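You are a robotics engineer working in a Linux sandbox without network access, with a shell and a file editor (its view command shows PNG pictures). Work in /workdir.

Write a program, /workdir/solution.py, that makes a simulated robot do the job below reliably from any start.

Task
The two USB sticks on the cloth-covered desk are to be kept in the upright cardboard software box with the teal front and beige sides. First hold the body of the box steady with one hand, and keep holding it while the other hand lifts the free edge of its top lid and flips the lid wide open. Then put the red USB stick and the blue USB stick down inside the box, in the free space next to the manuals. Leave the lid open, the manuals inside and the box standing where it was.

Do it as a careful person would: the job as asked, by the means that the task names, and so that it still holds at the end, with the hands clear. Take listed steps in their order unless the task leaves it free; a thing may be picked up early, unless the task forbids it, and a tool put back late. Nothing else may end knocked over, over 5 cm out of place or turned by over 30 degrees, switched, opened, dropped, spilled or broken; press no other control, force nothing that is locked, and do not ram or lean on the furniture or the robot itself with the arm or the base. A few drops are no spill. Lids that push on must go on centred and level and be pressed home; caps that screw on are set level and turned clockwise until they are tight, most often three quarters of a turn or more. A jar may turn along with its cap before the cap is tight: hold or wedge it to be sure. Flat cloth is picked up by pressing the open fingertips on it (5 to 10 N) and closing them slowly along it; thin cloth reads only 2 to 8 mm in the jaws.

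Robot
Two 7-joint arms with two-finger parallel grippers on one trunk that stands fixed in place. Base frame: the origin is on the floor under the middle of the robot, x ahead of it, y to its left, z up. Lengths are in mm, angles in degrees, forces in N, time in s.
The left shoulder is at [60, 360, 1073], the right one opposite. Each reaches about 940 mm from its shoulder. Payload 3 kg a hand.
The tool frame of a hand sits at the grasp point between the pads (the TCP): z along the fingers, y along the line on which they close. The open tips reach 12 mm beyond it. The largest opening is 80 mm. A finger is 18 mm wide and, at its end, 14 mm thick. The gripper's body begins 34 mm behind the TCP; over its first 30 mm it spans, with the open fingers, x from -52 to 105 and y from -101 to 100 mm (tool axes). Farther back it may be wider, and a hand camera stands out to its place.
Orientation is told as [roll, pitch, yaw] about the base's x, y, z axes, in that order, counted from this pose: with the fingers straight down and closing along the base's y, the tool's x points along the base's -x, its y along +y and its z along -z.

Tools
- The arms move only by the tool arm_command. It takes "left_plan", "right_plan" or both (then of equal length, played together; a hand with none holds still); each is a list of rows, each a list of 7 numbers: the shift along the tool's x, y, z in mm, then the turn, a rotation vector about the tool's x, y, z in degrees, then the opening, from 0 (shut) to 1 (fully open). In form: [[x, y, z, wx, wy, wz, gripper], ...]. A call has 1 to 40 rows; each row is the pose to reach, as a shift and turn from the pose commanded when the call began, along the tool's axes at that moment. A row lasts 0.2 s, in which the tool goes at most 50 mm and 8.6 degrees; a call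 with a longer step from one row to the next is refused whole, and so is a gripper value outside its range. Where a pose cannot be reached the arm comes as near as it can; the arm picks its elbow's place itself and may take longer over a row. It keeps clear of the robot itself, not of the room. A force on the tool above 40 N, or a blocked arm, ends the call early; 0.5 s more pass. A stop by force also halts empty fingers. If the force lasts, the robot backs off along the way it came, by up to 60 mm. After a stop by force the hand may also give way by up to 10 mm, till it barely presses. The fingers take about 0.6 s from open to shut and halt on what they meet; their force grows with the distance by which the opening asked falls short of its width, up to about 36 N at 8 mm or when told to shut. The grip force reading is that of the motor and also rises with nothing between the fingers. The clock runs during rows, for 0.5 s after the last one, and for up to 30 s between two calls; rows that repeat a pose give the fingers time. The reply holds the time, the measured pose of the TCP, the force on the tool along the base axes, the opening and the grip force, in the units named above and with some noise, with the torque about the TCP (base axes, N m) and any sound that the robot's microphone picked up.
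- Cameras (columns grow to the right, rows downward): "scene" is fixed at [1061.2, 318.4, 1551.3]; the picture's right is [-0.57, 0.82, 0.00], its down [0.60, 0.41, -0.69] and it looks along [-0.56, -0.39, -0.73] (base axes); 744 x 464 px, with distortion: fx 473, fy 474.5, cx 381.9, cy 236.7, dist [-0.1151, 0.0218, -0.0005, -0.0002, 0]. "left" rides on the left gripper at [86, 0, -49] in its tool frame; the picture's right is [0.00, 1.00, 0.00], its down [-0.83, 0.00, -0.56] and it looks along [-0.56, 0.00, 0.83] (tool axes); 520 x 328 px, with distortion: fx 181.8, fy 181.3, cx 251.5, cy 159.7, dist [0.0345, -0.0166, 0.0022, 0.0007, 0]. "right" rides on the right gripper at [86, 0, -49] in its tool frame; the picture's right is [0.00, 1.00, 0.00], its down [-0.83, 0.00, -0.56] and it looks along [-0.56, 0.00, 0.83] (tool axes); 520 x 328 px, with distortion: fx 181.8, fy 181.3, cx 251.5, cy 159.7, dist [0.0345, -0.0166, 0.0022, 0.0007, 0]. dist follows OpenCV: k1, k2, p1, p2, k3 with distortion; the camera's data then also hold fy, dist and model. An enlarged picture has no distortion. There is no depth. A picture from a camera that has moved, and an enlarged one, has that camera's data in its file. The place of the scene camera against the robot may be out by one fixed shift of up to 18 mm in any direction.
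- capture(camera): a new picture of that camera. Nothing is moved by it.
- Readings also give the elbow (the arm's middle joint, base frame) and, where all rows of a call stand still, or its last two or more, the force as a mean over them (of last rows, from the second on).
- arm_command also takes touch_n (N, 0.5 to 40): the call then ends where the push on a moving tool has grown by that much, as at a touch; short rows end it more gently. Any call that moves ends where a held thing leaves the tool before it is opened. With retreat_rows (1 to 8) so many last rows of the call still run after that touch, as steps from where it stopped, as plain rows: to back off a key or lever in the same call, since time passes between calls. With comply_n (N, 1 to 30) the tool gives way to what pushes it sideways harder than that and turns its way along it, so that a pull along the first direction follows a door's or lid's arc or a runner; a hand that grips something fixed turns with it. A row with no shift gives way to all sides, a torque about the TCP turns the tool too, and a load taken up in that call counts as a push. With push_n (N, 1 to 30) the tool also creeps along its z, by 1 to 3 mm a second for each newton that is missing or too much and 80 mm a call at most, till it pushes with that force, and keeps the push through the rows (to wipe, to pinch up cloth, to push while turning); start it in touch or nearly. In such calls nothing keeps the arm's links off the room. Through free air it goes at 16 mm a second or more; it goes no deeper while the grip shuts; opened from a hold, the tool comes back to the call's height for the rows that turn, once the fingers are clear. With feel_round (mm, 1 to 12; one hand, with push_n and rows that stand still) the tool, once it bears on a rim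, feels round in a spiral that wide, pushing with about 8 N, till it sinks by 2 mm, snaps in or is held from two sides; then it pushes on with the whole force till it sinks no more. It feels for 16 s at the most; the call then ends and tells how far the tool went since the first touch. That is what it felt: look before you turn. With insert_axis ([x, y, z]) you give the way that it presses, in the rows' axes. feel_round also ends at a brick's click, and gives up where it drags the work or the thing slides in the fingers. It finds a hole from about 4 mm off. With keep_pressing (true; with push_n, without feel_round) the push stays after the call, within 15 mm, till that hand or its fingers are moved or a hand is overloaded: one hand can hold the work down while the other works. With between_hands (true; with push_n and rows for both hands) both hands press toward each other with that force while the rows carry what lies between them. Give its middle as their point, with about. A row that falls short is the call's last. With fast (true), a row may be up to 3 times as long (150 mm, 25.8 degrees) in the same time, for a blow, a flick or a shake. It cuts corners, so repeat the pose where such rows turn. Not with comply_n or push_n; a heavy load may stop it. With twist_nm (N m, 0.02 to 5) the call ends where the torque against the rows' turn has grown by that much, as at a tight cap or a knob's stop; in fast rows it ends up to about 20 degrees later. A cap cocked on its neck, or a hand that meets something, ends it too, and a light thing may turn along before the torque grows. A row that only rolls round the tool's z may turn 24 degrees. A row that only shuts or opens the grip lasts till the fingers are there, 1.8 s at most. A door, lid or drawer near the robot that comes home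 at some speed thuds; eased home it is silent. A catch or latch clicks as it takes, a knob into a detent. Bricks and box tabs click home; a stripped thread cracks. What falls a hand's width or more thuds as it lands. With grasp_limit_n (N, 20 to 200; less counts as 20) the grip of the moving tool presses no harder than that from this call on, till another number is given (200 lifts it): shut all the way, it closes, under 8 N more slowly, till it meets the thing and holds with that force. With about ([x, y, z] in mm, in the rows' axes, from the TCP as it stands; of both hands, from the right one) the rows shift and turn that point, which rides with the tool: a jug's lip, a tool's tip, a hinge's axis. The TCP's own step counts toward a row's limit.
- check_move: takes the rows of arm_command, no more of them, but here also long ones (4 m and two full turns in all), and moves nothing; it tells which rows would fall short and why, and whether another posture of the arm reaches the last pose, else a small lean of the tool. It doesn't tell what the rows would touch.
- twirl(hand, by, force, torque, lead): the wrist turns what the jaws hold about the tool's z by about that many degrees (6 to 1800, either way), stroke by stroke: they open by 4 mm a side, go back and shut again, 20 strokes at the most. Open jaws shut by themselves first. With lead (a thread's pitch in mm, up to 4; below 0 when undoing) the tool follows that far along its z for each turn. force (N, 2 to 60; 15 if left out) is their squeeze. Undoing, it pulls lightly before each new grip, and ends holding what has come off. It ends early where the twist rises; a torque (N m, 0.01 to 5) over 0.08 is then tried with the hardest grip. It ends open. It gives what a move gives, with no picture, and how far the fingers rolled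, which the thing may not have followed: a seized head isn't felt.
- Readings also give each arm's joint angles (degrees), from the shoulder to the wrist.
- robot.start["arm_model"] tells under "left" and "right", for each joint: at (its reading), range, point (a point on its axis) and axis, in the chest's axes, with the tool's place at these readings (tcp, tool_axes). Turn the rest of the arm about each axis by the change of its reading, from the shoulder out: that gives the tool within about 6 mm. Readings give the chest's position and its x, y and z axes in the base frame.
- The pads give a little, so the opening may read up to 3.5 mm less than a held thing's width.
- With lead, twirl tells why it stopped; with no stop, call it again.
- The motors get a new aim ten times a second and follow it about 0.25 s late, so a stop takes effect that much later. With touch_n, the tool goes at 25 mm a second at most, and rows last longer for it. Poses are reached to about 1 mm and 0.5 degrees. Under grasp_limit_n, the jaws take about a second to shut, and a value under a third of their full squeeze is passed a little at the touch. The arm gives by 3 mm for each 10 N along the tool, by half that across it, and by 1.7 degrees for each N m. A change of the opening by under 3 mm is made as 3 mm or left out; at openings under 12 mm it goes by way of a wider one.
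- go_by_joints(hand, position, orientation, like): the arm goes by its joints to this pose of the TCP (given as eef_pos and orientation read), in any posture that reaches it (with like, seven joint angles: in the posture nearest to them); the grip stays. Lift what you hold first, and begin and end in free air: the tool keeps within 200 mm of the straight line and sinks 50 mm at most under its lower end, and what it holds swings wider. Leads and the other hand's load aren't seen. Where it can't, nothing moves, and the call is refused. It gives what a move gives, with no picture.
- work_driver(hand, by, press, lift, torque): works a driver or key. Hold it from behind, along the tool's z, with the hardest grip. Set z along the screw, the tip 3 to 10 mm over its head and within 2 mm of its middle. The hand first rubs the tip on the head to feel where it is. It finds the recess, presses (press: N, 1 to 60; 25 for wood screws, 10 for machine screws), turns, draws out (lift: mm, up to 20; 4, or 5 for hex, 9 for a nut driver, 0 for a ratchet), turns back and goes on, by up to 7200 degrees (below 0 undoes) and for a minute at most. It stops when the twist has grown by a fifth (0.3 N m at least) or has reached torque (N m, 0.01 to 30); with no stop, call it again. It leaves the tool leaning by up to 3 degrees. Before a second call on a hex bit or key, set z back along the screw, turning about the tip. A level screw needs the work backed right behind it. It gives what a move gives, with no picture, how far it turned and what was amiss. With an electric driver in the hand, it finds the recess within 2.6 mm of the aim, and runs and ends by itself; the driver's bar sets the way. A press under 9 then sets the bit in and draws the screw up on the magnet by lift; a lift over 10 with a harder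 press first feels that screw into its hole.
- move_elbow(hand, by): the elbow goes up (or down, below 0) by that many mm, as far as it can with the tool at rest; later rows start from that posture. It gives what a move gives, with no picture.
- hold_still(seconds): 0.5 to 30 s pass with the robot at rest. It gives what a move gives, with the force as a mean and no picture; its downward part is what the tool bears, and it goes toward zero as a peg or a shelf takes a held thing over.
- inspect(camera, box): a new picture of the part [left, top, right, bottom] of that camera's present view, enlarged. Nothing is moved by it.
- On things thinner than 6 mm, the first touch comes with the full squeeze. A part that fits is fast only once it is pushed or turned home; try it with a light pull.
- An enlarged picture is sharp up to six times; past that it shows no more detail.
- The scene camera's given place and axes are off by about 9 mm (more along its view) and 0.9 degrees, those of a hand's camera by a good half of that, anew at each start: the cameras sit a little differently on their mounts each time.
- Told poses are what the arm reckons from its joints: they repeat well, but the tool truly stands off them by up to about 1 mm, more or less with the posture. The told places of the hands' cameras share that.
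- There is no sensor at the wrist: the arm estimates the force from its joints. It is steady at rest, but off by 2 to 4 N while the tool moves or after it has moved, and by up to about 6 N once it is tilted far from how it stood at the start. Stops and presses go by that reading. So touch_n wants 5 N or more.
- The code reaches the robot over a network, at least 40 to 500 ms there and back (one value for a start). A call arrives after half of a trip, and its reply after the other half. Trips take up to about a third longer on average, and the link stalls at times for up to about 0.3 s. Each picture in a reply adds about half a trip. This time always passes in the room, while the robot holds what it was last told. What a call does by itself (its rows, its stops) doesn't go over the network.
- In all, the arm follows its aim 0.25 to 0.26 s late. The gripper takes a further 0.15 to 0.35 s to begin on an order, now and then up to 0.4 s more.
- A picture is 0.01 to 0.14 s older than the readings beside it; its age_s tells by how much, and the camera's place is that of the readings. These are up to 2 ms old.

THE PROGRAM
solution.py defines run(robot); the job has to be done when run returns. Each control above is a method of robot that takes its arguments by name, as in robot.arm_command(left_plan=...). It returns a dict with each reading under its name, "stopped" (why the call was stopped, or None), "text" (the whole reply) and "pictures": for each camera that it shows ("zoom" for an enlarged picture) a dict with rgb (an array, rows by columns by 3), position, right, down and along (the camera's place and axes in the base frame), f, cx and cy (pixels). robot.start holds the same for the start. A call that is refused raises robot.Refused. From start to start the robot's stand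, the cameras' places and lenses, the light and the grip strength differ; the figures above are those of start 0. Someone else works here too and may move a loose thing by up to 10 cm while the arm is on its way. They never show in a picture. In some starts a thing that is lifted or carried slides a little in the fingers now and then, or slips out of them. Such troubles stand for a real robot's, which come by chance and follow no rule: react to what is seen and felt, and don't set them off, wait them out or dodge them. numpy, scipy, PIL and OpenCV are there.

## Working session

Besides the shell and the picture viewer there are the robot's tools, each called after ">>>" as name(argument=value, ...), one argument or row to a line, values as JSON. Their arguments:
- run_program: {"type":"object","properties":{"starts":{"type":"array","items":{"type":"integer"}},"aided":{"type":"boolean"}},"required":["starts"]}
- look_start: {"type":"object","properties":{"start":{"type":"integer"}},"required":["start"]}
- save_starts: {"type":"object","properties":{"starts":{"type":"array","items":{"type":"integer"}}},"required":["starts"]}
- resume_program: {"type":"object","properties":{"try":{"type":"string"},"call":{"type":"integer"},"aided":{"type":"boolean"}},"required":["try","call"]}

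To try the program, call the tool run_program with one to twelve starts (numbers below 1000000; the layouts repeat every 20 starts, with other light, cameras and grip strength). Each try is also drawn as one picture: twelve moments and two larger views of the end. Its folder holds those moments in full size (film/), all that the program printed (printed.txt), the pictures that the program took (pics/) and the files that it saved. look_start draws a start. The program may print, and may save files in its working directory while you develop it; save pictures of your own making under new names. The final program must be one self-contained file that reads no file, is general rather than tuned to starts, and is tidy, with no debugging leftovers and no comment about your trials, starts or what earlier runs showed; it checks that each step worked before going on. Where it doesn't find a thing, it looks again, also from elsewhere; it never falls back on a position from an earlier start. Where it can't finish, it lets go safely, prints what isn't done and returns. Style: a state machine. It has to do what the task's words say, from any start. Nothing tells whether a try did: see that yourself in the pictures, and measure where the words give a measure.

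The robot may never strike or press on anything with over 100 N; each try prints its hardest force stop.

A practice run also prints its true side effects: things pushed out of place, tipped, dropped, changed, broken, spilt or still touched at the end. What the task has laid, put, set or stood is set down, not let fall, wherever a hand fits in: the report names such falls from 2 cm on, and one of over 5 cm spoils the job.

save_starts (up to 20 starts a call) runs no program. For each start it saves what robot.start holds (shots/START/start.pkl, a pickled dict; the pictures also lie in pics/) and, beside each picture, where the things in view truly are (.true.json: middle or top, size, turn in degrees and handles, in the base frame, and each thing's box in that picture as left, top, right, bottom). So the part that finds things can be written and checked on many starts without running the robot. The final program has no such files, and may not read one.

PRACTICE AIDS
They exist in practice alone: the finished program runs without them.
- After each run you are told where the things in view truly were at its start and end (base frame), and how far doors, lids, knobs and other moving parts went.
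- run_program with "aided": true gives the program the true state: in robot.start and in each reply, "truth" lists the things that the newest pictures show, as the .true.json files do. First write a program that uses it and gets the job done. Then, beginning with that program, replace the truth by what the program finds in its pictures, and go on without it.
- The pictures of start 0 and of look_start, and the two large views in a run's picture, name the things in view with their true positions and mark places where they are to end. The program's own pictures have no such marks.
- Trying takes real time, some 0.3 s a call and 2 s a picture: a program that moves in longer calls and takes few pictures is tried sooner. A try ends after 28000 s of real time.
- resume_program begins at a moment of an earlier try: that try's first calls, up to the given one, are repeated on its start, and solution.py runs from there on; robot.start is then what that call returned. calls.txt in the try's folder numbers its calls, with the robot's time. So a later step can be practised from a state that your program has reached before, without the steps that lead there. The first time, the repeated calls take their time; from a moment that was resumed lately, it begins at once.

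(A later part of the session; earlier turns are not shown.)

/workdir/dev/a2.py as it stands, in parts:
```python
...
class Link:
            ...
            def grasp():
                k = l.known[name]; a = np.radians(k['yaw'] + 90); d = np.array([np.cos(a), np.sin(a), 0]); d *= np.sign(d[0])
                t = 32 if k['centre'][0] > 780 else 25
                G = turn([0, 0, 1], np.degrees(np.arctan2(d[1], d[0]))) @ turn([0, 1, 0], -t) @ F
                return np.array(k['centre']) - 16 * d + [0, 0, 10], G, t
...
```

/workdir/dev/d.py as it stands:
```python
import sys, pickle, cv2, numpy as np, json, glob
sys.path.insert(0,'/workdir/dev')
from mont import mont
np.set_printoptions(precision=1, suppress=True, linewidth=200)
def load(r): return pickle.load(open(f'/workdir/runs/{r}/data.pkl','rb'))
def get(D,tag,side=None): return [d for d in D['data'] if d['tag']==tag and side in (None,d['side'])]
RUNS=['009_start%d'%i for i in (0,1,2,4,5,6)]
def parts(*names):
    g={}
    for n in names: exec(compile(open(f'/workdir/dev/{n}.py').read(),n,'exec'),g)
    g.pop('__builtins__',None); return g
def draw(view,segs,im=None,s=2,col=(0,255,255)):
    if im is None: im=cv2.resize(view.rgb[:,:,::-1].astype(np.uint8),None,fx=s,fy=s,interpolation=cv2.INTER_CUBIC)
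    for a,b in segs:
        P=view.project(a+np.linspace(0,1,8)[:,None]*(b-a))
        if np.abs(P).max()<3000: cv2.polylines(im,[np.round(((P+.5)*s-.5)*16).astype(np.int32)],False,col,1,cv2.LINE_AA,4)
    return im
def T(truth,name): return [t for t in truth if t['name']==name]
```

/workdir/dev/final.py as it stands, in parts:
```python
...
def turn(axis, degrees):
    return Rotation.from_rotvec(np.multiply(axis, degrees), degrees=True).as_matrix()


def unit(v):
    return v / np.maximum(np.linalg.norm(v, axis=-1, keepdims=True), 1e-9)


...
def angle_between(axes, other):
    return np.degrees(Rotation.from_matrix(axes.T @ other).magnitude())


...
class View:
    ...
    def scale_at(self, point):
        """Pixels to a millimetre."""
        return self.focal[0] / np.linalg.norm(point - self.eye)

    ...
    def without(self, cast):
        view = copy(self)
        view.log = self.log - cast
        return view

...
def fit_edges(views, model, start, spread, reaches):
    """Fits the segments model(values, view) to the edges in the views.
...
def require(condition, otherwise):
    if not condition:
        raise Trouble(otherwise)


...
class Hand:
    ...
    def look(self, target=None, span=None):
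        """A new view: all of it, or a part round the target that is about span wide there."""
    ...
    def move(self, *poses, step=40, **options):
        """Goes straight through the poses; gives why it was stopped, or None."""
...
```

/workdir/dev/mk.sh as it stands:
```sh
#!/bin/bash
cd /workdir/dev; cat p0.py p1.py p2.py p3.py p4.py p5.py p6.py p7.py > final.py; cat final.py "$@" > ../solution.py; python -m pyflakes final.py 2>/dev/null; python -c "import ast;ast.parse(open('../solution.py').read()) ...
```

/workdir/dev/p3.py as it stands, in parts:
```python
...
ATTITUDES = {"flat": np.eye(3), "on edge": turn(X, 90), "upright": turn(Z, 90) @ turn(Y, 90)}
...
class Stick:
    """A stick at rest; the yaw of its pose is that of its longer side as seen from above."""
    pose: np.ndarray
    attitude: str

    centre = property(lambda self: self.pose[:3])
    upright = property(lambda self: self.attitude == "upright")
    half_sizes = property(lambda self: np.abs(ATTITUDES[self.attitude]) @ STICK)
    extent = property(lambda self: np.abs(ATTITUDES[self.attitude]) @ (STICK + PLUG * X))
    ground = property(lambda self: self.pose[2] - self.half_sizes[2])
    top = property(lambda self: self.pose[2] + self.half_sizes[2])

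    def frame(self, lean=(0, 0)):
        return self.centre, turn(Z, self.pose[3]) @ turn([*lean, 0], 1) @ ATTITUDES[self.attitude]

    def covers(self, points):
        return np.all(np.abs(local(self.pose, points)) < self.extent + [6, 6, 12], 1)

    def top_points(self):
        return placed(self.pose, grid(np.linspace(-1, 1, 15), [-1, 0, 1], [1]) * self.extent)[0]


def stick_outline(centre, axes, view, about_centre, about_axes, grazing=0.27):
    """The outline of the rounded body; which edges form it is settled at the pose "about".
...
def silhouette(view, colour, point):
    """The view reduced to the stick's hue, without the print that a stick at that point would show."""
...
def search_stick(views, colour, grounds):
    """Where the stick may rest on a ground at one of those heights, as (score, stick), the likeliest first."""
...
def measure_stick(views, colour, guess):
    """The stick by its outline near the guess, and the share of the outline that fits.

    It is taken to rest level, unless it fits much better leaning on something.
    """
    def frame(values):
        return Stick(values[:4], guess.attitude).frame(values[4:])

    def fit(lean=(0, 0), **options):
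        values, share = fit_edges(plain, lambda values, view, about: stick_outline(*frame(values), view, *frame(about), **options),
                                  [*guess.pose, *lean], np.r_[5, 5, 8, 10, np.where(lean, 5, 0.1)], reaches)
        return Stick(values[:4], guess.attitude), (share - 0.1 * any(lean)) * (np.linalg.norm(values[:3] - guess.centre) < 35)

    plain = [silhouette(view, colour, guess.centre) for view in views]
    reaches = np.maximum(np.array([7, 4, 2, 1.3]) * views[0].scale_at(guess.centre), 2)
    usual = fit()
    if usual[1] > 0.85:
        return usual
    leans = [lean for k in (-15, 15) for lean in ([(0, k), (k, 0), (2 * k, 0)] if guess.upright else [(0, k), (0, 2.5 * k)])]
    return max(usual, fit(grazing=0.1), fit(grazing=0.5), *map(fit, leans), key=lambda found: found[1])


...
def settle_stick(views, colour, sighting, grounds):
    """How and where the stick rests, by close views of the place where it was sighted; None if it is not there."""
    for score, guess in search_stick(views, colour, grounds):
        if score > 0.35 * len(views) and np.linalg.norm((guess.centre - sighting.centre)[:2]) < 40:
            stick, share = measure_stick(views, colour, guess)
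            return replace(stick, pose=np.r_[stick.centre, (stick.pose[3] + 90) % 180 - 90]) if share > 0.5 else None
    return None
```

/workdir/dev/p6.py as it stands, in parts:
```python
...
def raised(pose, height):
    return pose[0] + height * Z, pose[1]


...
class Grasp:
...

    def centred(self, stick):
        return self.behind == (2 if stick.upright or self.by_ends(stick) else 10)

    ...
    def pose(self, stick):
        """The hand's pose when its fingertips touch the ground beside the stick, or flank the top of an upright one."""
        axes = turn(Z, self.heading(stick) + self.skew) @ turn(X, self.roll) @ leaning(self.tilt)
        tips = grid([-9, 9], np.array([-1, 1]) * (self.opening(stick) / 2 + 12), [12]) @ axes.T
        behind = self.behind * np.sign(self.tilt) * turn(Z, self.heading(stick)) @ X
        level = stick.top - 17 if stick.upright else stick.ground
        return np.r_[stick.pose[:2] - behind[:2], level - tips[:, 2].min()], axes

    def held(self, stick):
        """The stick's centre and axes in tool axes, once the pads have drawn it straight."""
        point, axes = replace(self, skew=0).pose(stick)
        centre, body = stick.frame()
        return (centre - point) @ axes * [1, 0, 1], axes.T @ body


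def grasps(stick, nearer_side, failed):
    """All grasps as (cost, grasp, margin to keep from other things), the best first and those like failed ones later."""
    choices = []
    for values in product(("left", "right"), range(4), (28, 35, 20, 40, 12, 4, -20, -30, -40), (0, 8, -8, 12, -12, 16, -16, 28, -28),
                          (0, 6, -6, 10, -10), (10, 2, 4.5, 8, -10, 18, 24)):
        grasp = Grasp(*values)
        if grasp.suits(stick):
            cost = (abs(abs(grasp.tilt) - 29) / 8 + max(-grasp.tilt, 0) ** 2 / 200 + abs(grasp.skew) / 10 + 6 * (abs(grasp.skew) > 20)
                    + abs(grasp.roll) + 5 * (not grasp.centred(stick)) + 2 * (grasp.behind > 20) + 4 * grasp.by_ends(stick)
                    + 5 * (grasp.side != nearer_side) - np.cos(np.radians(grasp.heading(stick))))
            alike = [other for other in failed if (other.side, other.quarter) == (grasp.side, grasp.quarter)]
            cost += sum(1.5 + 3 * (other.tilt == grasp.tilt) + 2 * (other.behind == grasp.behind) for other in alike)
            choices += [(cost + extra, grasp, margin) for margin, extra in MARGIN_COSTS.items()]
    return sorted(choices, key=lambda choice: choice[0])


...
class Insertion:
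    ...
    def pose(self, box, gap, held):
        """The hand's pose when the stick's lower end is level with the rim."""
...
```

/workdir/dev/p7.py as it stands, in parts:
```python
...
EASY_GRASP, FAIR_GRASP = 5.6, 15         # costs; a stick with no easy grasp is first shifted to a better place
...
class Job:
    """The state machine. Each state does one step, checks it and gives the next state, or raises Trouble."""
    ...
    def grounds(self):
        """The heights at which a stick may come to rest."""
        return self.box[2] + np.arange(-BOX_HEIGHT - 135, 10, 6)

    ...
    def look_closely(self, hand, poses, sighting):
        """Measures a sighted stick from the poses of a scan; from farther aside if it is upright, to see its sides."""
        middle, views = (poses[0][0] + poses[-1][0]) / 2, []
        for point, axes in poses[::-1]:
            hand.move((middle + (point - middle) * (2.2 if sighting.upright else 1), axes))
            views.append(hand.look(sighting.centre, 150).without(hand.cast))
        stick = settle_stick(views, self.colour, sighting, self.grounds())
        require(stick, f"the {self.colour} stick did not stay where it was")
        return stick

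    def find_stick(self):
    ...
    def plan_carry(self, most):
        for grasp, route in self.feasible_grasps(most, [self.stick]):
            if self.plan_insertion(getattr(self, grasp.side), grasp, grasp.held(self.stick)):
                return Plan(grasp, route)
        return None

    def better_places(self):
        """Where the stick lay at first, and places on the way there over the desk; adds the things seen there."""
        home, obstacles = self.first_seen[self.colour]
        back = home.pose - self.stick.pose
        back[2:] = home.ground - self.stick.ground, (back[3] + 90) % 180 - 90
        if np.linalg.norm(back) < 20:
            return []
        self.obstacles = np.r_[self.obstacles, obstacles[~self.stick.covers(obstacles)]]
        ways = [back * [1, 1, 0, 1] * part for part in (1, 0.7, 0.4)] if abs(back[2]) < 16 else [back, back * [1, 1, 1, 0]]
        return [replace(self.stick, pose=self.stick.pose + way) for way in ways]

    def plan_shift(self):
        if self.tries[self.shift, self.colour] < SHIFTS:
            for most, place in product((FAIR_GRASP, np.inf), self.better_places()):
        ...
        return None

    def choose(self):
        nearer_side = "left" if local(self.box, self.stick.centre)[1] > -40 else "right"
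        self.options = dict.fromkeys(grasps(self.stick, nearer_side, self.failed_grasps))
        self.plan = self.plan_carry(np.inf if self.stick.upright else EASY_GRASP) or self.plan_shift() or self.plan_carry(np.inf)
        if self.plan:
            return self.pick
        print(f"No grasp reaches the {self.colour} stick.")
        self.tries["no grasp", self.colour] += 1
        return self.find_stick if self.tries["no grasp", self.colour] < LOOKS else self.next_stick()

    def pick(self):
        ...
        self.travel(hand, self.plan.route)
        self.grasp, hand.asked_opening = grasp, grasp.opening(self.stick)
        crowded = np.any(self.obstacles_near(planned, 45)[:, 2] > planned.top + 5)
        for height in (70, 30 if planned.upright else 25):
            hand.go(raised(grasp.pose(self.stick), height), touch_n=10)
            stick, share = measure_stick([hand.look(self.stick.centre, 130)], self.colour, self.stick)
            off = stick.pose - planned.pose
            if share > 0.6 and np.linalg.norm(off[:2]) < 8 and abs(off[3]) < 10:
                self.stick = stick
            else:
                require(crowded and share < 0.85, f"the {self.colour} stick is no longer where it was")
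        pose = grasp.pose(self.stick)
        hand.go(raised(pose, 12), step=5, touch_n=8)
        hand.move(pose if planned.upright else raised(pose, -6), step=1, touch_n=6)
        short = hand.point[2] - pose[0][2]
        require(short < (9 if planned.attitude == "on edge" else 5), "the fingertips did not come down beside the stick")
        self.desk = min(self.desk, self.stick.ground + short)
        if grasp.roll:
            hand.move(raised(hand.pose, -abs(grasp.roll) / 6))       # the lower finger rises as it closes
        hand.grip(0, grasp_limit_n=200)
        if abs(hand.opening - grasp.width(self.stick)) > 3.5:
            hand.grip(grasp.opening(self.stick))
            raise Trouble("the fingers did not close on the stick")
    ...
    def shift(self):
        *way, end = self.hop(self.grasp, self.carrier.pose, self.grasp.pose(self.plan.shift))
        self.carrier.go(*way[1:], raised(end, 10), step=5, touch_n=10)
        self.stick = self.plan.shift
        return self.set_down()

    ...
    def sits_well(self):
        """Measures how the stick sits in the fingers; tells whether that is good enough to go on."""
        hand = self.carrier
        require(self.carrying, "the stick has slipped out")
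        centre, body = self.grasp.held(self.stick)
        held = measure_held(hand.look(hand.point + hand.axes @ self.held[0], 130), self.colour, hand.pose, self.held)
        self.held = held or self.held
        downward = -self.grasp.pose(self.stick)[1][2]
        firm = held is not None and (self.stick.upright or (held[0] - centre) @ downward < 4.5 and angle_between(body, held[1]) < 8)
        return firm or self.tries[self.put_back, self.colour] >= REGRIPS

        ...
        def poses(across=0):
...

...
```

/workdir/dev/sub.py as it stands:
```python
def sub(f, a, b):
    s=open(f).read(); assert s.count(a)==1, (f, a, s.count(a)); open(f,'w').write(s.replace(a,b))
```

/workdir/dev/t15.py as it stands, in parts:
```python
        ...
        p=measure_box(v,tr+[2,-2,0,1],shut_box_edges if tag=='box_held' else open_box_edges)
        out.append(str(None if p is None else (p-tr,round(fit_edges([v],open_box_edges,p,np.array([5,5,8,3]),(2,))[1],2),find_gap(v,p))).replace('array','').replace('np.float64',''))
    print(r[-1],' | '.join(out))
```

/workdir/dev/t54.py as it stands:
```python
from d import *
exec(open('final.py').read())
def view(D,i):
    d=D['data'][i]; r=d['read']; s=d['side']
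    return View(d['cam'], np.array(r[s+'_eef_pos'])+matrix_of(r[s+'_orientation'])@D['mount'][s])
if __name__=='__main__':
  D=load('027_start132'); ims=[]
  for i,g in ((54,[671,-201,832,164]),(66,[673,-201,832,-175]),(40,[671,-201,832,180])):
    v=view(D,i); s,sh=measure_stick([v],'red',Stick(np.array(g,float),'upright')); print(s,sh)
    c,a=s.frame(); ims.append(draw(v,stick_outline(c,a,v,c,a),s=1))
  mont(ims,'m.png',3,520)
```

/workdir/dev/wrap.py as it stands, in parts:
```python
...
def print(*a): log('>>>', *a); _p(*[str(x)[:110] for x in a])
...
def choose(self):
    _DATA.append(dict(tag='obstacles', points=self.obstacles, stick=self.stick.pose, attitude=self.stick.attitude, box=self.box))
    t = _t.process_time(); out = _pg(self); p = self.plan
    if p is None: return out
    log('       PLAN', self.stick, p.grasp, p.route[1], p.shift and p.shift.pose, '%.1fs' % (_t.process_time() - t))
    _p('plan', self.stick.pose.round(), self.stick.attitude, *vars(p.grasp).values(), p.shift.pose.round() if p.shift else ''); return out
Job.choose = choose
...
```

View /workdir/dev/m.png

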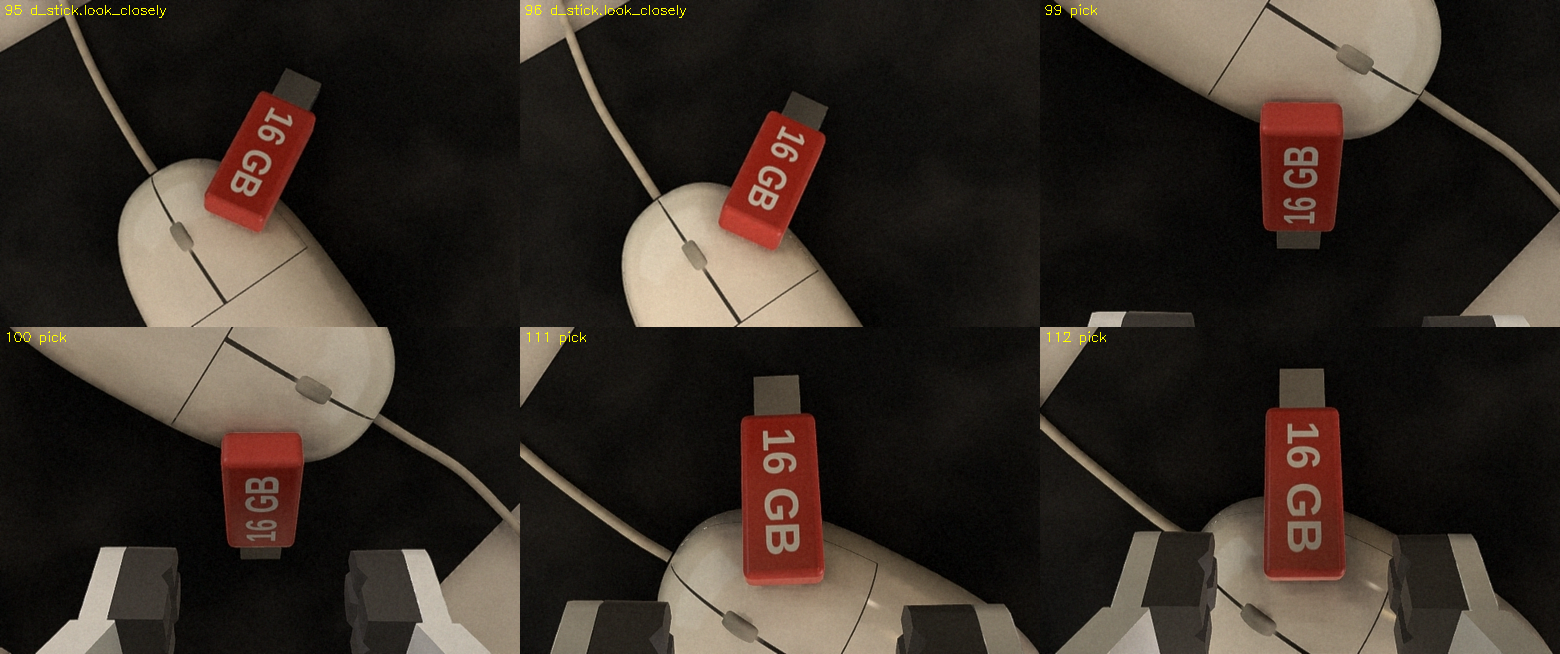

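```bash
cd /workdir/dev; cat > t57.py <<'E'
from t54 import *
def fits(views,colour,guess):
    def frame(values): return Stick(values[:4], guess.attitude).frame(values[4:])
    plain = [silhouette(view, colour, guess.centre) for view in views]
    reaches = np.maximum(np.array([7, 4, 2, 1.3]) * views[0].scale_at(guess.centre), 2)
    out=[]
    for lean in ((0,0),(0,-15),(0,15),(0,-37),(0,37)):
        v,sh=fit_edges(plain, lambda values, view, about: stick_outline(*frame(values), view, *frame(about)),[*guess.pose, *lean], np.r_[5, 5, 8, 10, np.where(lean, 5, 0.1)], reaches)
        out.append('%d:%.2f(z%d)'%(v[5],sh,v[2]))
    return ' '.join(out)
for run in sys.argv[1:]:
    D=load(run); data=D['data']
    for i,d in enumerate(data):
        if d['tag']=='obstacles' and d['attitude']!='upright' and data[i-1]['tag'].endswith('look_closely'):
            p=d['stick']; g=p[2]-(5 if d['attitude']=='flat' else 9.2)
            if 753<g<796:
                print(run[-3:],i,p,d['attitude'],fits([view(D,k) for k in (i-3,i-2,i-1)],data[i-1]['colour'],Stick(p,d['attitude'])))
E
python t57.py 028_start136 026_start127 028_start132 027_start133 025_start112 025_start113 025_start114 025_start115 025_start116 026_start124
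```

```text
136 98 [673.4  29.9 773.3 -51.8] flat 0:0.47(z769) 28:0.67(z773) 28:0.65(z773) 28:0.65(z773) 28:0.65(z773)
136 110 [675.2  27.9 772.2 -55.3] flat 25:0.70(z770) 28:0.62(z775) 25:0.71(z770) 28:0.63(z775) 26:0.71(z770)
136 190 [ 576.6 -199.9  804.9    9.7] on edge 0:0.92(z804) 1:0.92(z804) 1:0.92(z804) 1:0.92(z804) 1:0.92(z804)
127 38 [ 670.3 -136.9  775.9   89.3] flat 0:0.49(z770) -21:0.49(z761) 41:0.83(z775) -24:0.48(z771) 41:0.83(z775)
127 50 [ 669.5 -136.9  778.    89.7] flat 0:0.48(z776) 33:0.59(z776) 33:0.60(z776) -9:0.47(z764) 40:0.77(z777)
127 62 [ 669.8 -136.3  775.4   89.5] flat 0:0.53(z772) -17:0.54(z761) 39:0.77(z775) -17:0.54(z761) 39:0.77(z775)
127 74 [ 669.4 -136.2  776.4   89.2] flat 0:0.54(z775) 39:0.84(z776) 39:0.84(z776) -19:0.53(z762) 39:0.84(z776)
127 116 [ 637.6 -111.   758.4   85.5] flat 0:0.80(z758) -4:0.82(z759) 0:0.80(z758) -4:0.82(z759) 0:0.80(z758)
132 68 [745.  -47.5 758.2  42.3] flat 0:0.77(z758) 1:0.76(z758) 2:0.77(z758) 1:0.75(z758) 2:0.77(z758)
132 150 [598.4  -7.9 759.1 -46. ] flat 0:0.83(z758) 0:0.83(z758) 0:0.82(z758) 0:0.83(z758) 0:0.83(z758)
132 160 [598.1  -8.  761.3 -46.1] flat 0:0.79(z760) 1:0.79(z760) 1:0.79(z760) 1:0.79(z760) 1:0.79(z760)
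133 55 [672.6 -55.1 761.2  88.9] flat 0:0.79(z761) 1:0.79(z761) 1:0.77(z761) 1:0.77(z761) 1:0.77(z761)
133 79 [697.2 -54.  758.6 -85.6] flat 0:0.67(z758) 0:0.67(z758) 0:0.68(z758) 0:0.67(z758) 0:0.67(z758)
113 76 [811.1   1.8 762.8   0.1] on edge 0:0.69(z757) 0:0.67(z757) 1:0.67(z757) 0:0.67(z757) 1:0.67(z757)
113 188 [622.5   3.1 760.5  89. ] flat 0:0.65(z760) -30:0.82(z767) -30:0.82(z767) -30:0.82(z767) -30:0.82(z767)
113 199 [623.4   2.  765.8  89.7] flat 0:0.64(z755) -29:0.81(z765) -29:0.83(z765) -29:0.81(z765) -29:0.83(z765)
113 210 [623.8   1.6 766.4  89.9] flat 0:0.63(z756) -29:0.78(z766) -29:0.78(z766) -29:0.78(z766) -29:0.78(z766)
113 331 [619.9 -48.6 758.8  89.1] flat 0:0.74(z757) 0:0.73(z757) 0:0.73(z757) 0:0.73(z757) 0:0.73(z757)
113 342 [588.6 -60.6 758.9 -48.1] flat 0:0.87(z758) 0:0.87(z758) 0:0.87(z758) 0:0.87(z758) 0:0.87(z758)
114 41 [706.3 -51.  758.8 -54.1] flat 0:0.65(z759) 0:0.64(z759) 1:0.64(z759) 0:0.64(z759) 1:0.64(z759)
116 80 [742.9 -58.1 760.2  35.7] flat 0:0.88(z760) 0:0.88(z760) 0:0.88(z760) 0:0.88(z760) 0:0.88(z760)
116 129 [626.5 -36.8 758.2 -77.5] flat 0:0.59(z756) -3:0.59(z756) -3:0.61(z756) -3:0.59(z756) -3:0.59(z756)
```

```bash
cd /workdir/dev; python - <<'E'
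from sub import sub
sub('p3.py','''    pose: np.ndarray
    attitude: str

''','''    pose: np.ndarray
    attitude: str
    lean: tuple = (0, 0)                 # about the x and y of its pose

''')
sub('p3.py','''    half_sizes = property(''','''    propped = property(lambda self: not self.upright and abs(self.lean[1]) > 12)
    half_sizes = property(''')
sub('p3.py','''    def frame(self, lean=(0, 0)):
        return self.centre, turn(Z, self.pose[3]) @ turn([*lean, 0], 1) @ ATTITUDES[self.attitude]
''','''    def frame(self):
        return self.centre, turn(Z, self.pose[3]) @ turn([*self.lean, 0], 1) @ ATTITUDES[self.attitude]
''')
sub('p3.py','''    It is taken to rest level, unless it fits much better leaning on something.
    """
    def frame(values):
        return Stick(values[:4], guess.attitude).frame(values[4:])

    def fit(lean=(0, 0), **options):
        values, share = fit_edges(plain, lambda values, view, about: stick_outline(*frame(values), view, *frame(about), **options),
                                  [*guess.pose, *lean], np.r_[5, 5, 8, 10, np.where(lean, 5, 0.1)], reaches)
        return Stick(values[:4], guess.attitude), (share - 0.1 * any(lean)) * (np.linalg.norm(values[:3] - guess.centre) < 35)
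''','''    It is taken to lean as the guess does, unless another lean fits much better.
    """
    def stick(values):
        return Stick(values[:4], guess.attitude, tuple(np.round(values[4:])))

    def fit(lean=(0, 0), **options):
        def model(values, view, about):
            now, then = (Stick(v[:4], guess.attitude, v[4:]).frame() for v in (values, about))
            return stick_outline(*now, view, *then, **options)

        start = np.r_[guess.pose, np.add(guess.lean, lean)]
        values, share = fit_edges(plain, model, start, np.r_[5, 5, 8, 10, np.where(lean, 5, 0.01)], reaches)
        return stick(values), (share - 0.1 * any(lean)) * (np.linalg.norm(values[:3] - guess.centre) < 35)
''')
sub('p3.py','''    def stick(values):
        return Stick(values[:4], guess.attitude, tuple(np.round(values[4:])))

    def fit(lean=(0, 0), **options):
        def model(values, view, about):
            now, then = (Stick(v[:4], guess.attitude, v[4:]).frame() for v in (values, about))
            return stick_outline(*now, view, *then, **options)
''','''    def stick(values):
        return Stick(values[:4], guess.attitude, tuple(values[4:]))

    def fit(lean=(0, 0), **options):
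        def model(values, view, about):
            return stick_outline(*stick(values).frame(), view, *stick(about).frame(), **options)
''')
sub('p3.py','''            stick, share = measure_stick(views, colour, guess)
            return replace(stick, pose=np.r_[stick.centre, (stick.pose[3] + 90) % 180 - 90]) if share > 0.5 else None
''','''            stick, share = measure_stick(views, colour, replace(guess, pose=np.r_[guess.centre, (guess.pose[3] + 90) % 180 - 90]))
            return stick if share > 0.5 else None
''')
sub('p6.py','''        centre, body = stick.frame()
        return (centre - point) @ axes * [1, 0, 1], axes.T @ body
''','''        centre, body = replace(stick, lean=(0, 0)).frame()
        pivot = turn(Z, stick.pose[3]) @ [*stick.lean, 0] @ axes[:, 1]
        return (centre - point) @ axes * [1, 0, 1], turn(Y, pivot) @ axes.T @ body
''')
sub('p6.py','''    def centred(self, stick):''','''    def over_prop(self, stick):
        """Whether the fingers come down near whatever holds one end of the stick up."""
        return stick.propped and (1, 0, -1, 0)[self.quarter] * self.tilt * stick.lean[1] >= 0

    def centred(self, stick):''')
sub('p6.py','''                    + 5 * (grasp.side != nearer_side) -''','''                    + 30 * grasp.over_prop(stick) + 5 * (grasp.side != nearer_side) -''')
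sub('p7.py','''        """Where the stick lay at first, and places on the way there over the desk; adds the things seen there."""
        home, obstacles = self.first_seen[self.colour]
        back = home.pose - self.stick.pose
        back[2:] = home.ground - self.stick.ground, (back[3] + 90) % 180 - 90
        if np.linalg.norm(back) < 20:
            return []
        self.obstacles = np.r_[self.obstacles, obstacles[~self.stick.covers(obstacles)]]
        ways = [back * [1, 1, 0, 1] * part for part in (1, 0.7, 0.4)] if abs(back[2]) < 16 else [back, back * [1, 1, 1, 0]]
        return [replace(self.stick, pose=self.stick.pose + way) for way in ways]
''','''        """Where the stick lay at first, places on the way there, and a place off its prop; adds the things seen there."""
        stick, (home, obstacles) = self.stick, self.first_seen[self.colour]
        back, ways = home.pose - stick.pose, []
        back[2:] = home.ground - stick.ground, (back[3] + 90) % 180 - 90
        if np.linalg.norm(back) > 20:
            self.obstacles = np.unique(np.r_[self.obstacles, obstacles[~stick.covers(obstacles)]], axis=0)
            ways = [back * [part, part, 1, part] for part in ((1, 0.7, 0.4) if abs(back[2]) < 16 else [1])] + [back * [1, 1, 1, 0]]
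        if stick.propped:
            downhill = stick.frame()[1][:, 0] * np.sign(stick.lean[1])
            ways.append(np.r_[45 * unit(downhill[:2]), 27 * downhill[2], 0])
        return [Stick(stick.pose + way, stick.attitude) for way in ways]
''')
sub('p7.py','''        self.plan = self.plan_carry(np.inf if self.stick.upright else EASY_GRASP) or self.plan_shift() or self.plan_carry(np.inf)
''','''        easy = np.inf if self.stick.upright else -np.inf if self.stick.propped else EASY_GRASP
        self.plan = self.plan_carry(easy) or self.plan_shift() or self.plan_carry(np.inf)
''')
sub('p7.py','''                self.stick = stick
            else:''','''                self.stick = replace(planned, pose=stick.pose)
            else:''')
sub('p7.py','''        hand.move(pose if planned.upright else raised(pose, -6), step=1, touch_n=6)
''','''        hand.move(raised(pose, 2 if grasp.over_prop(planned) else 0 if planned.upright else -6), step=1, touch_n=6)
''')
sub('p7.py','''raised(end, 10), step=5, touch_n=10)''','''raised(end, 30), step=5, touch_n=10)''')
sub('p7.py','''        """Measures a sighted stick from the poses of a scan; from farther aside if it is upright, to see its sides."""
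        middle, views = (poses[0][0] + poses[-1][0]) / 2, []
        for point, axes in poses[::-1]:
            hand.move((middle + (point - middle) * (2.2 if sighting.upright else 1), axes))
            views.append(hand.look(sighting.centre, 150).without(hand.cast))
        stick = settle_stick(views, self.colour, sighting, self.grounds())
        require(stick, f"the {self.colour} stick did not stay where it was")
        return stick
''','''        """Measures a sighted stick from the poses of a scan; from farther aside if it is upright, or was not made out."""
        wider = (60 * sighting.upright + 30 * self.tries["not made out", self.colour]) % 90
        aside, views = unit(poses[0][0] - poses[-1][0]), []
        for (point, axes), side in zip(poses[::-1], (-1, 0, 1)):
            hand.move((point + side * wider * aside, axes))
            views.append(hand.look(sighting.centre, 150).without(hand.cast))
        stick = settle_stick(views, self.colour, sighting, self.grounds())
        self.tries["not made out", self.colour] += stick is None
        require(stick, f"the {self.colour} stick is not made out where it was sighted")
        return stick
''')
E
sed -i "s/_p('plan', self.stick.pose.round(), self.stick.attitude,/_p('plan', self.stick.pose.round(), self.stick.attitude, np.round(self.stick.lean) if np.abs(self.stick.lean).max() > 1 else '',/" wrap.py
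./mk.sh wrap.py x7.py; cat > t58.py <<'E'
from t54 import *
import time
for run,idx in (('028_start136',(98,110,190)),('026_start127',(38,50,62,116)),('025_start113',(188,199,331)),('028_start134',(134,))):
    D=load(run); data=D['data']
    class Fake:
        class Refused(Exception): pass
    for i in idx:
        d=data[i]
        if d['tag']!='obstacles': continue
        r=Fake(); r.start=D['start']; j=Job(r); j.box=d['box']; j.lid=163; j.gap=-17.6; j.desk=750; c=data[i-1]['colour']; j.waiting=[c]
        j.link.readings=data[i-1]['read']
        first=[e for k,e in enumerate(data) if e['tag']=='obstacles' and data[k-1]['colour']==c][0]
        j.first_seen[c]=(Stick(first['stick'],'flat'),first['points'])
        s=settle_stick([view(D,k) for k in (i-3,i-2,i-1)],c,Stick(d['stick'],d['attitude']),j.grounds())
        j.stick=s; j.obstacles=d['points']; t=time.time(); j.choose(); p=j.plan
        print(run[-3:],i,s.pose,s.attitude,np.round(s.lean),*(vars(p.grasp).values() if p else ()),p and p.shift and p.shift.pose,p and np.degrees(np.arctan2(*p.grasp.held(s)[1][[2,0],0])).round(),'%.1f'%(time.time()-t))
E
python t58.py
```

```text
1562 final.py
136 98 [673.4  30.  773.5 -51.8] flat [ 0. 28.] left 2 12 -8 0 10 [701.2  -5.4 760.7 -51.8] 164.0 3.2
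136 110 [675.2  27.9 772.6 -55.3] flat [-0.  0.] left 0 28 0 0 10 None 28.0 0.2
136 190 [ 576.6 -200.   804.8    9.8] on edge [0. 0.] left 0 28 -8 -10 18 [569.3 180.5 757.   -0.6] 28.0 9.5
127 38 [ 670.3 -136.9  775.8   89.2] flat [-0. 41.] left 2 35 12 0 10 [807.1 -49.8 753.6  89.2] 174.0 5.4
127 50 [ 669.5 -136.9  778.   -90.3] flat [ -0. -41.] left 0 35 12 0 10 [807.1 -49.8 753.6 -90.3] -6.0 5.2
127 62 [ 669.8 -136.3  775.4  -90.5] flat [ -0. -39.] left 0 35 12 0 10 [807.1 -49.8 753.6 -90.5] -4.0 5.6
127 116 [ 637.5 -111.   758.3   85.6] flat [ 0. -0.] left 2 28 0 0 10 None -152.0 0.3
113 188 [622.6   1.9 768.   89.4] flat [  0. -30.] left 0 28 0 0 10 [566.9 181.  753.5  -0.3] -2.0 0.1
113 199 [623.3   2.  765.8  89.6] flat [ -0. -30.] left 0 28 0 0 10 [566.9 181.  753.5  -0.3] -2.0 0.1
113 331 [619.9 -48.6 758.8  89.2] flat [ 0. -0.] left 2 28 0 0 10 None -152.0 0.2
```

```bash
cd /workdir/dev; python - <<'E'
from sub import sub
sub('p3.py','(share - 0.1 * any(lean))','(share - 0.1 * any(lean) / len(views))')
E
./mk.sh wrap.py x7.py; cat > t59.py <<'E'
from t54 import *
for run in sys.argv[1:]:
    D=load(run); data=D['data']; out=[]
    for i,d in enumerate(data):
        if data[i-1]['tag'].endswith('look_closely') and not d['tag'].endswith('look_closely') and (d['tag']=='obstacles' or i<135):
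            c=data[i-1]['colour']; vs=[view(D,k) for k in (i-3,i-2,i-1)]; g=data[i-1]['box'][2]+np.arange(-272,10,6)
            f=search_stick(vs,c,g)
            if not f: continue
            s,sh=measure_stick(vs,c,f[0][1])
            if np.abs(s.lean).max()>3 or sh<.6: out.append('%d %s %s %s %.2f'%(i,s.pose.round(),s.attitude,np.round(s.lean),sh))
            else: out.append('.')
    print(run,' '.join(out))
E
timeout 570 python t59.py 028_start136 026_start127 028_start132 027_start133 027_start130 027_start131 025_start112 025_start114 025_start115 025_start116
```

```text
1562 final.py
028_start136 . . . . 90 [674.  29. 770. 128.] flat [ -0. -26.] 0.56 98 [673.  30. 773. 128.] flat [ -0. -28.] 0.62 110 [674.  30. 770. 128.] flat [ -0. -26.] 0.62 . 141 [ 674.  -24.  786. -180.] upright [-0.  0.] 0.58 . . . . . . . . . .
026_start127 . 38 [ 670. -137.  776.   89.] flat [-0. 41.] 0.78 50 [ 669. -137.  778.   90.] flat [ 0. 41.] 0.70 62 [ 670. -136.  775.   90.] flat [ 0. 39.] 0.74 74 [ 669. -136.  776.   89.] flat [-0. 39.] 0.81 . . . .
028_start132 . . . . . . . . . .
027_start133 . . . . . . . . . .
027_start130 . . . .
027_start131 . 51 [ 681. -194.  833. -177.] upright [ 0. -0.] 0.57 . . .
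025_start112 . . . . . . . .
025_start114 . . .
025_start115 . . . .
025_start116 . . . . . . . . .
```

```bash
cd /workdir; awk '/^t=6[6-9][0-9]\./{f=1} f' runs/028_start136/log.txt | grep -E "measure_held|>>>|PLAN|sits_well|t=.* (carry|insert|put_back)[ .]|STOP" | grep -v "survey_box\|park" | sed -E 's/ +/ /g; s/e \[[^]]*\]//; s/STOP.*/STOP/; s/Stick\(pose=array//; s/Grasp\(.*//; s/np.float64//; s/F \[[^]]*\]//' | cut -c1-130 | grep -v "set_down\|put_back" | tail -52
```

```text
t=749.2 carry ar l [557.1 176.4 822.4] [ 0 28 172]  o 10.0  
 [203] carry.sits_well inspect left
 measure_held (array([ 6.3, 0.5, 13.3]), (28.0)) 0.1s
t=751.8 carry.bring.travel ar l [556.3 175.8 997.5] [ 0 28 172]  o 2.0  
t=752.4 carry.bring.travel go l [556.4 175.8 997.2] [ 0 28 172]  o 0.0  STOP
t=766.5 carry.bring.travel go l [ 560.5 -23.7 1005.3] [ 0 -62 0]  o 0.0  
>>> insert: the stick has slipped out
 PLAN ([524. , 184.6, 758.6, -9.3]), attitude='on edge') 
t=810.0 pick ar l [510.3 186.2 765.1] [ 0 28 171]  o 27.2  STOP
t=813.5 carry ar l [510.8 185.6 822.9] [ 0 28 171]  o 10.0  
 [220] carry.sits_well inspect left
 measure_held (array([ 4.8, 0.4, 14.1]), (28.0)) 0.0s
>>> The blue stick has slid in the fingers.
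 PLAN ([573.1, 181.4, 759.2, -1.4]), attitude='on edge') 
t=855.5 pick ar l [559.6 180.7 764.9] [ 0 28 178]  o 26.8  STOP
t=859.4 carry ar l [559. 179.7 822.5] [ 0 28 178]  o 10.0  
 [231] carry.sits_well inspect left
 measure_held (array([ 4.4, 0.4, 14.5]), (28.0)) 0.0s
>>> The blue stick has slid in the fingers.
 PLAN ([573.7, 181.3, 757. , -2.2]), attitude='on edge') 
t=902.4 pick ar l [559.4 180.5 765.1] [ 0 28 178]  o 27.2  STOP
t=906.1 carry ar l [559.4 180.7 822.2] [ 0 28 178]  o 0.0  STOP
>>> carry: stopped in row 3 (left hand): the held thing left the tool; the commanded pose is now the measured one
 PLAN ([551. , 181.9, 760.8, -2.4]), attitude='on edge') 
t=936.0 pick ar l [537.6 181.2 765.1] [ 0 28 177]  o 27.2  STOP
t=939.7 carry ar l [537.2 182.1 823. ] [ 0 28 177]  o 10.0  
 [252] carry.sits_well inspect left
 measure_held (array([ 3.9, 0.4, 14. ]), (28.0)) 0.0s
>>> The blue stick has slid in the fingers.
 PLAN ([571.6, 181.3, 758.4, -1.1]), attitude='on edge') 
t=982.1 pick ar l [558.4 179.9 765.2] [ 0 28 179]  o 27.2  STOP
t=985.8 carry ar l [558.1 180.3 822.6] [ 0 28 178]  o 10.0  
 [263] carry.sits_well inspect left
 measure_held (array([ 3.3, 0.4, 14.4]), (28.0)) 0.0s
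>>> The blue stick has slid in the fingers.
 PLAN ([571.4, 181. , 757.4, -1.6]), attitude='on edge') 
t=1029.2 pick ar l [557.9 180.2 765.2] [ 0 28 178]  o 27.2  STOP
t=1032.8 carry ar l [557.6 180.6 822.2] [ 0 28 178]  o 10.0  
 [274] carry.sits_well inspect left
 measure_held (array([ 4.2, 0.6, 14.5]), (28.0)) 0.1s
t=1036.0 carry.bring.travel ar l [558.5 181.6 997.6] [ 0 28 178]  o 10.0  
>>> carry: go_by_joints was refused: it found no way there; nothing moved
 [275] carry.sits_well inspect left
 measure_held (array([ 4.2, 0.4, 14.3]), (28.0)) 0.1s
t=1045.0 carry.bring.travel go l [ 557.4 -16.3 1003.9] [-20 -60 18]  o 10.0  
t=1052.8 insert ar l [ 616. -256.6 1005.3] [-21 -60 20]  o 10.0  
 [278] insert.sits_well inspect left
 measure_held (array([ 6.9, 0.7, 13.1]), (28.0)) 0.1s
t=1054.5 insert ar l [ 619.7 -254.7 986.3] [-21 -60 20]  o 10.0  
t=1058.4 insert ar l [ 619.2 -255.6 952.9] [-20 -60 19]  o 10.0  
t=1061.0 insert ar l [ 618.8 -254.9 952.8] [-20 -60 19]  o 27.2  
>>> Done: the lid is open and both sticks are in the box.
```

```bash
cd /workdir/dev; python - <<'E'
from sub import sub
sub('p7.py','''        firm = held is not None and (self.stick.upright or (held[0] - centre) @ downward < 4.5 and angle_between(body, held[1]) < 8)
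''','''        sunk, turned = (self.held[0] - centre) @ downward, angle_between(body, self.held[1])
        firm = held is not None and (self.stick.upright or sunk < 0.9 * self.stick.half_sizes[2] and turned < 8)
''')
E
./mk.sh wrap.py x7.py
```

```text
1563 final.py
```

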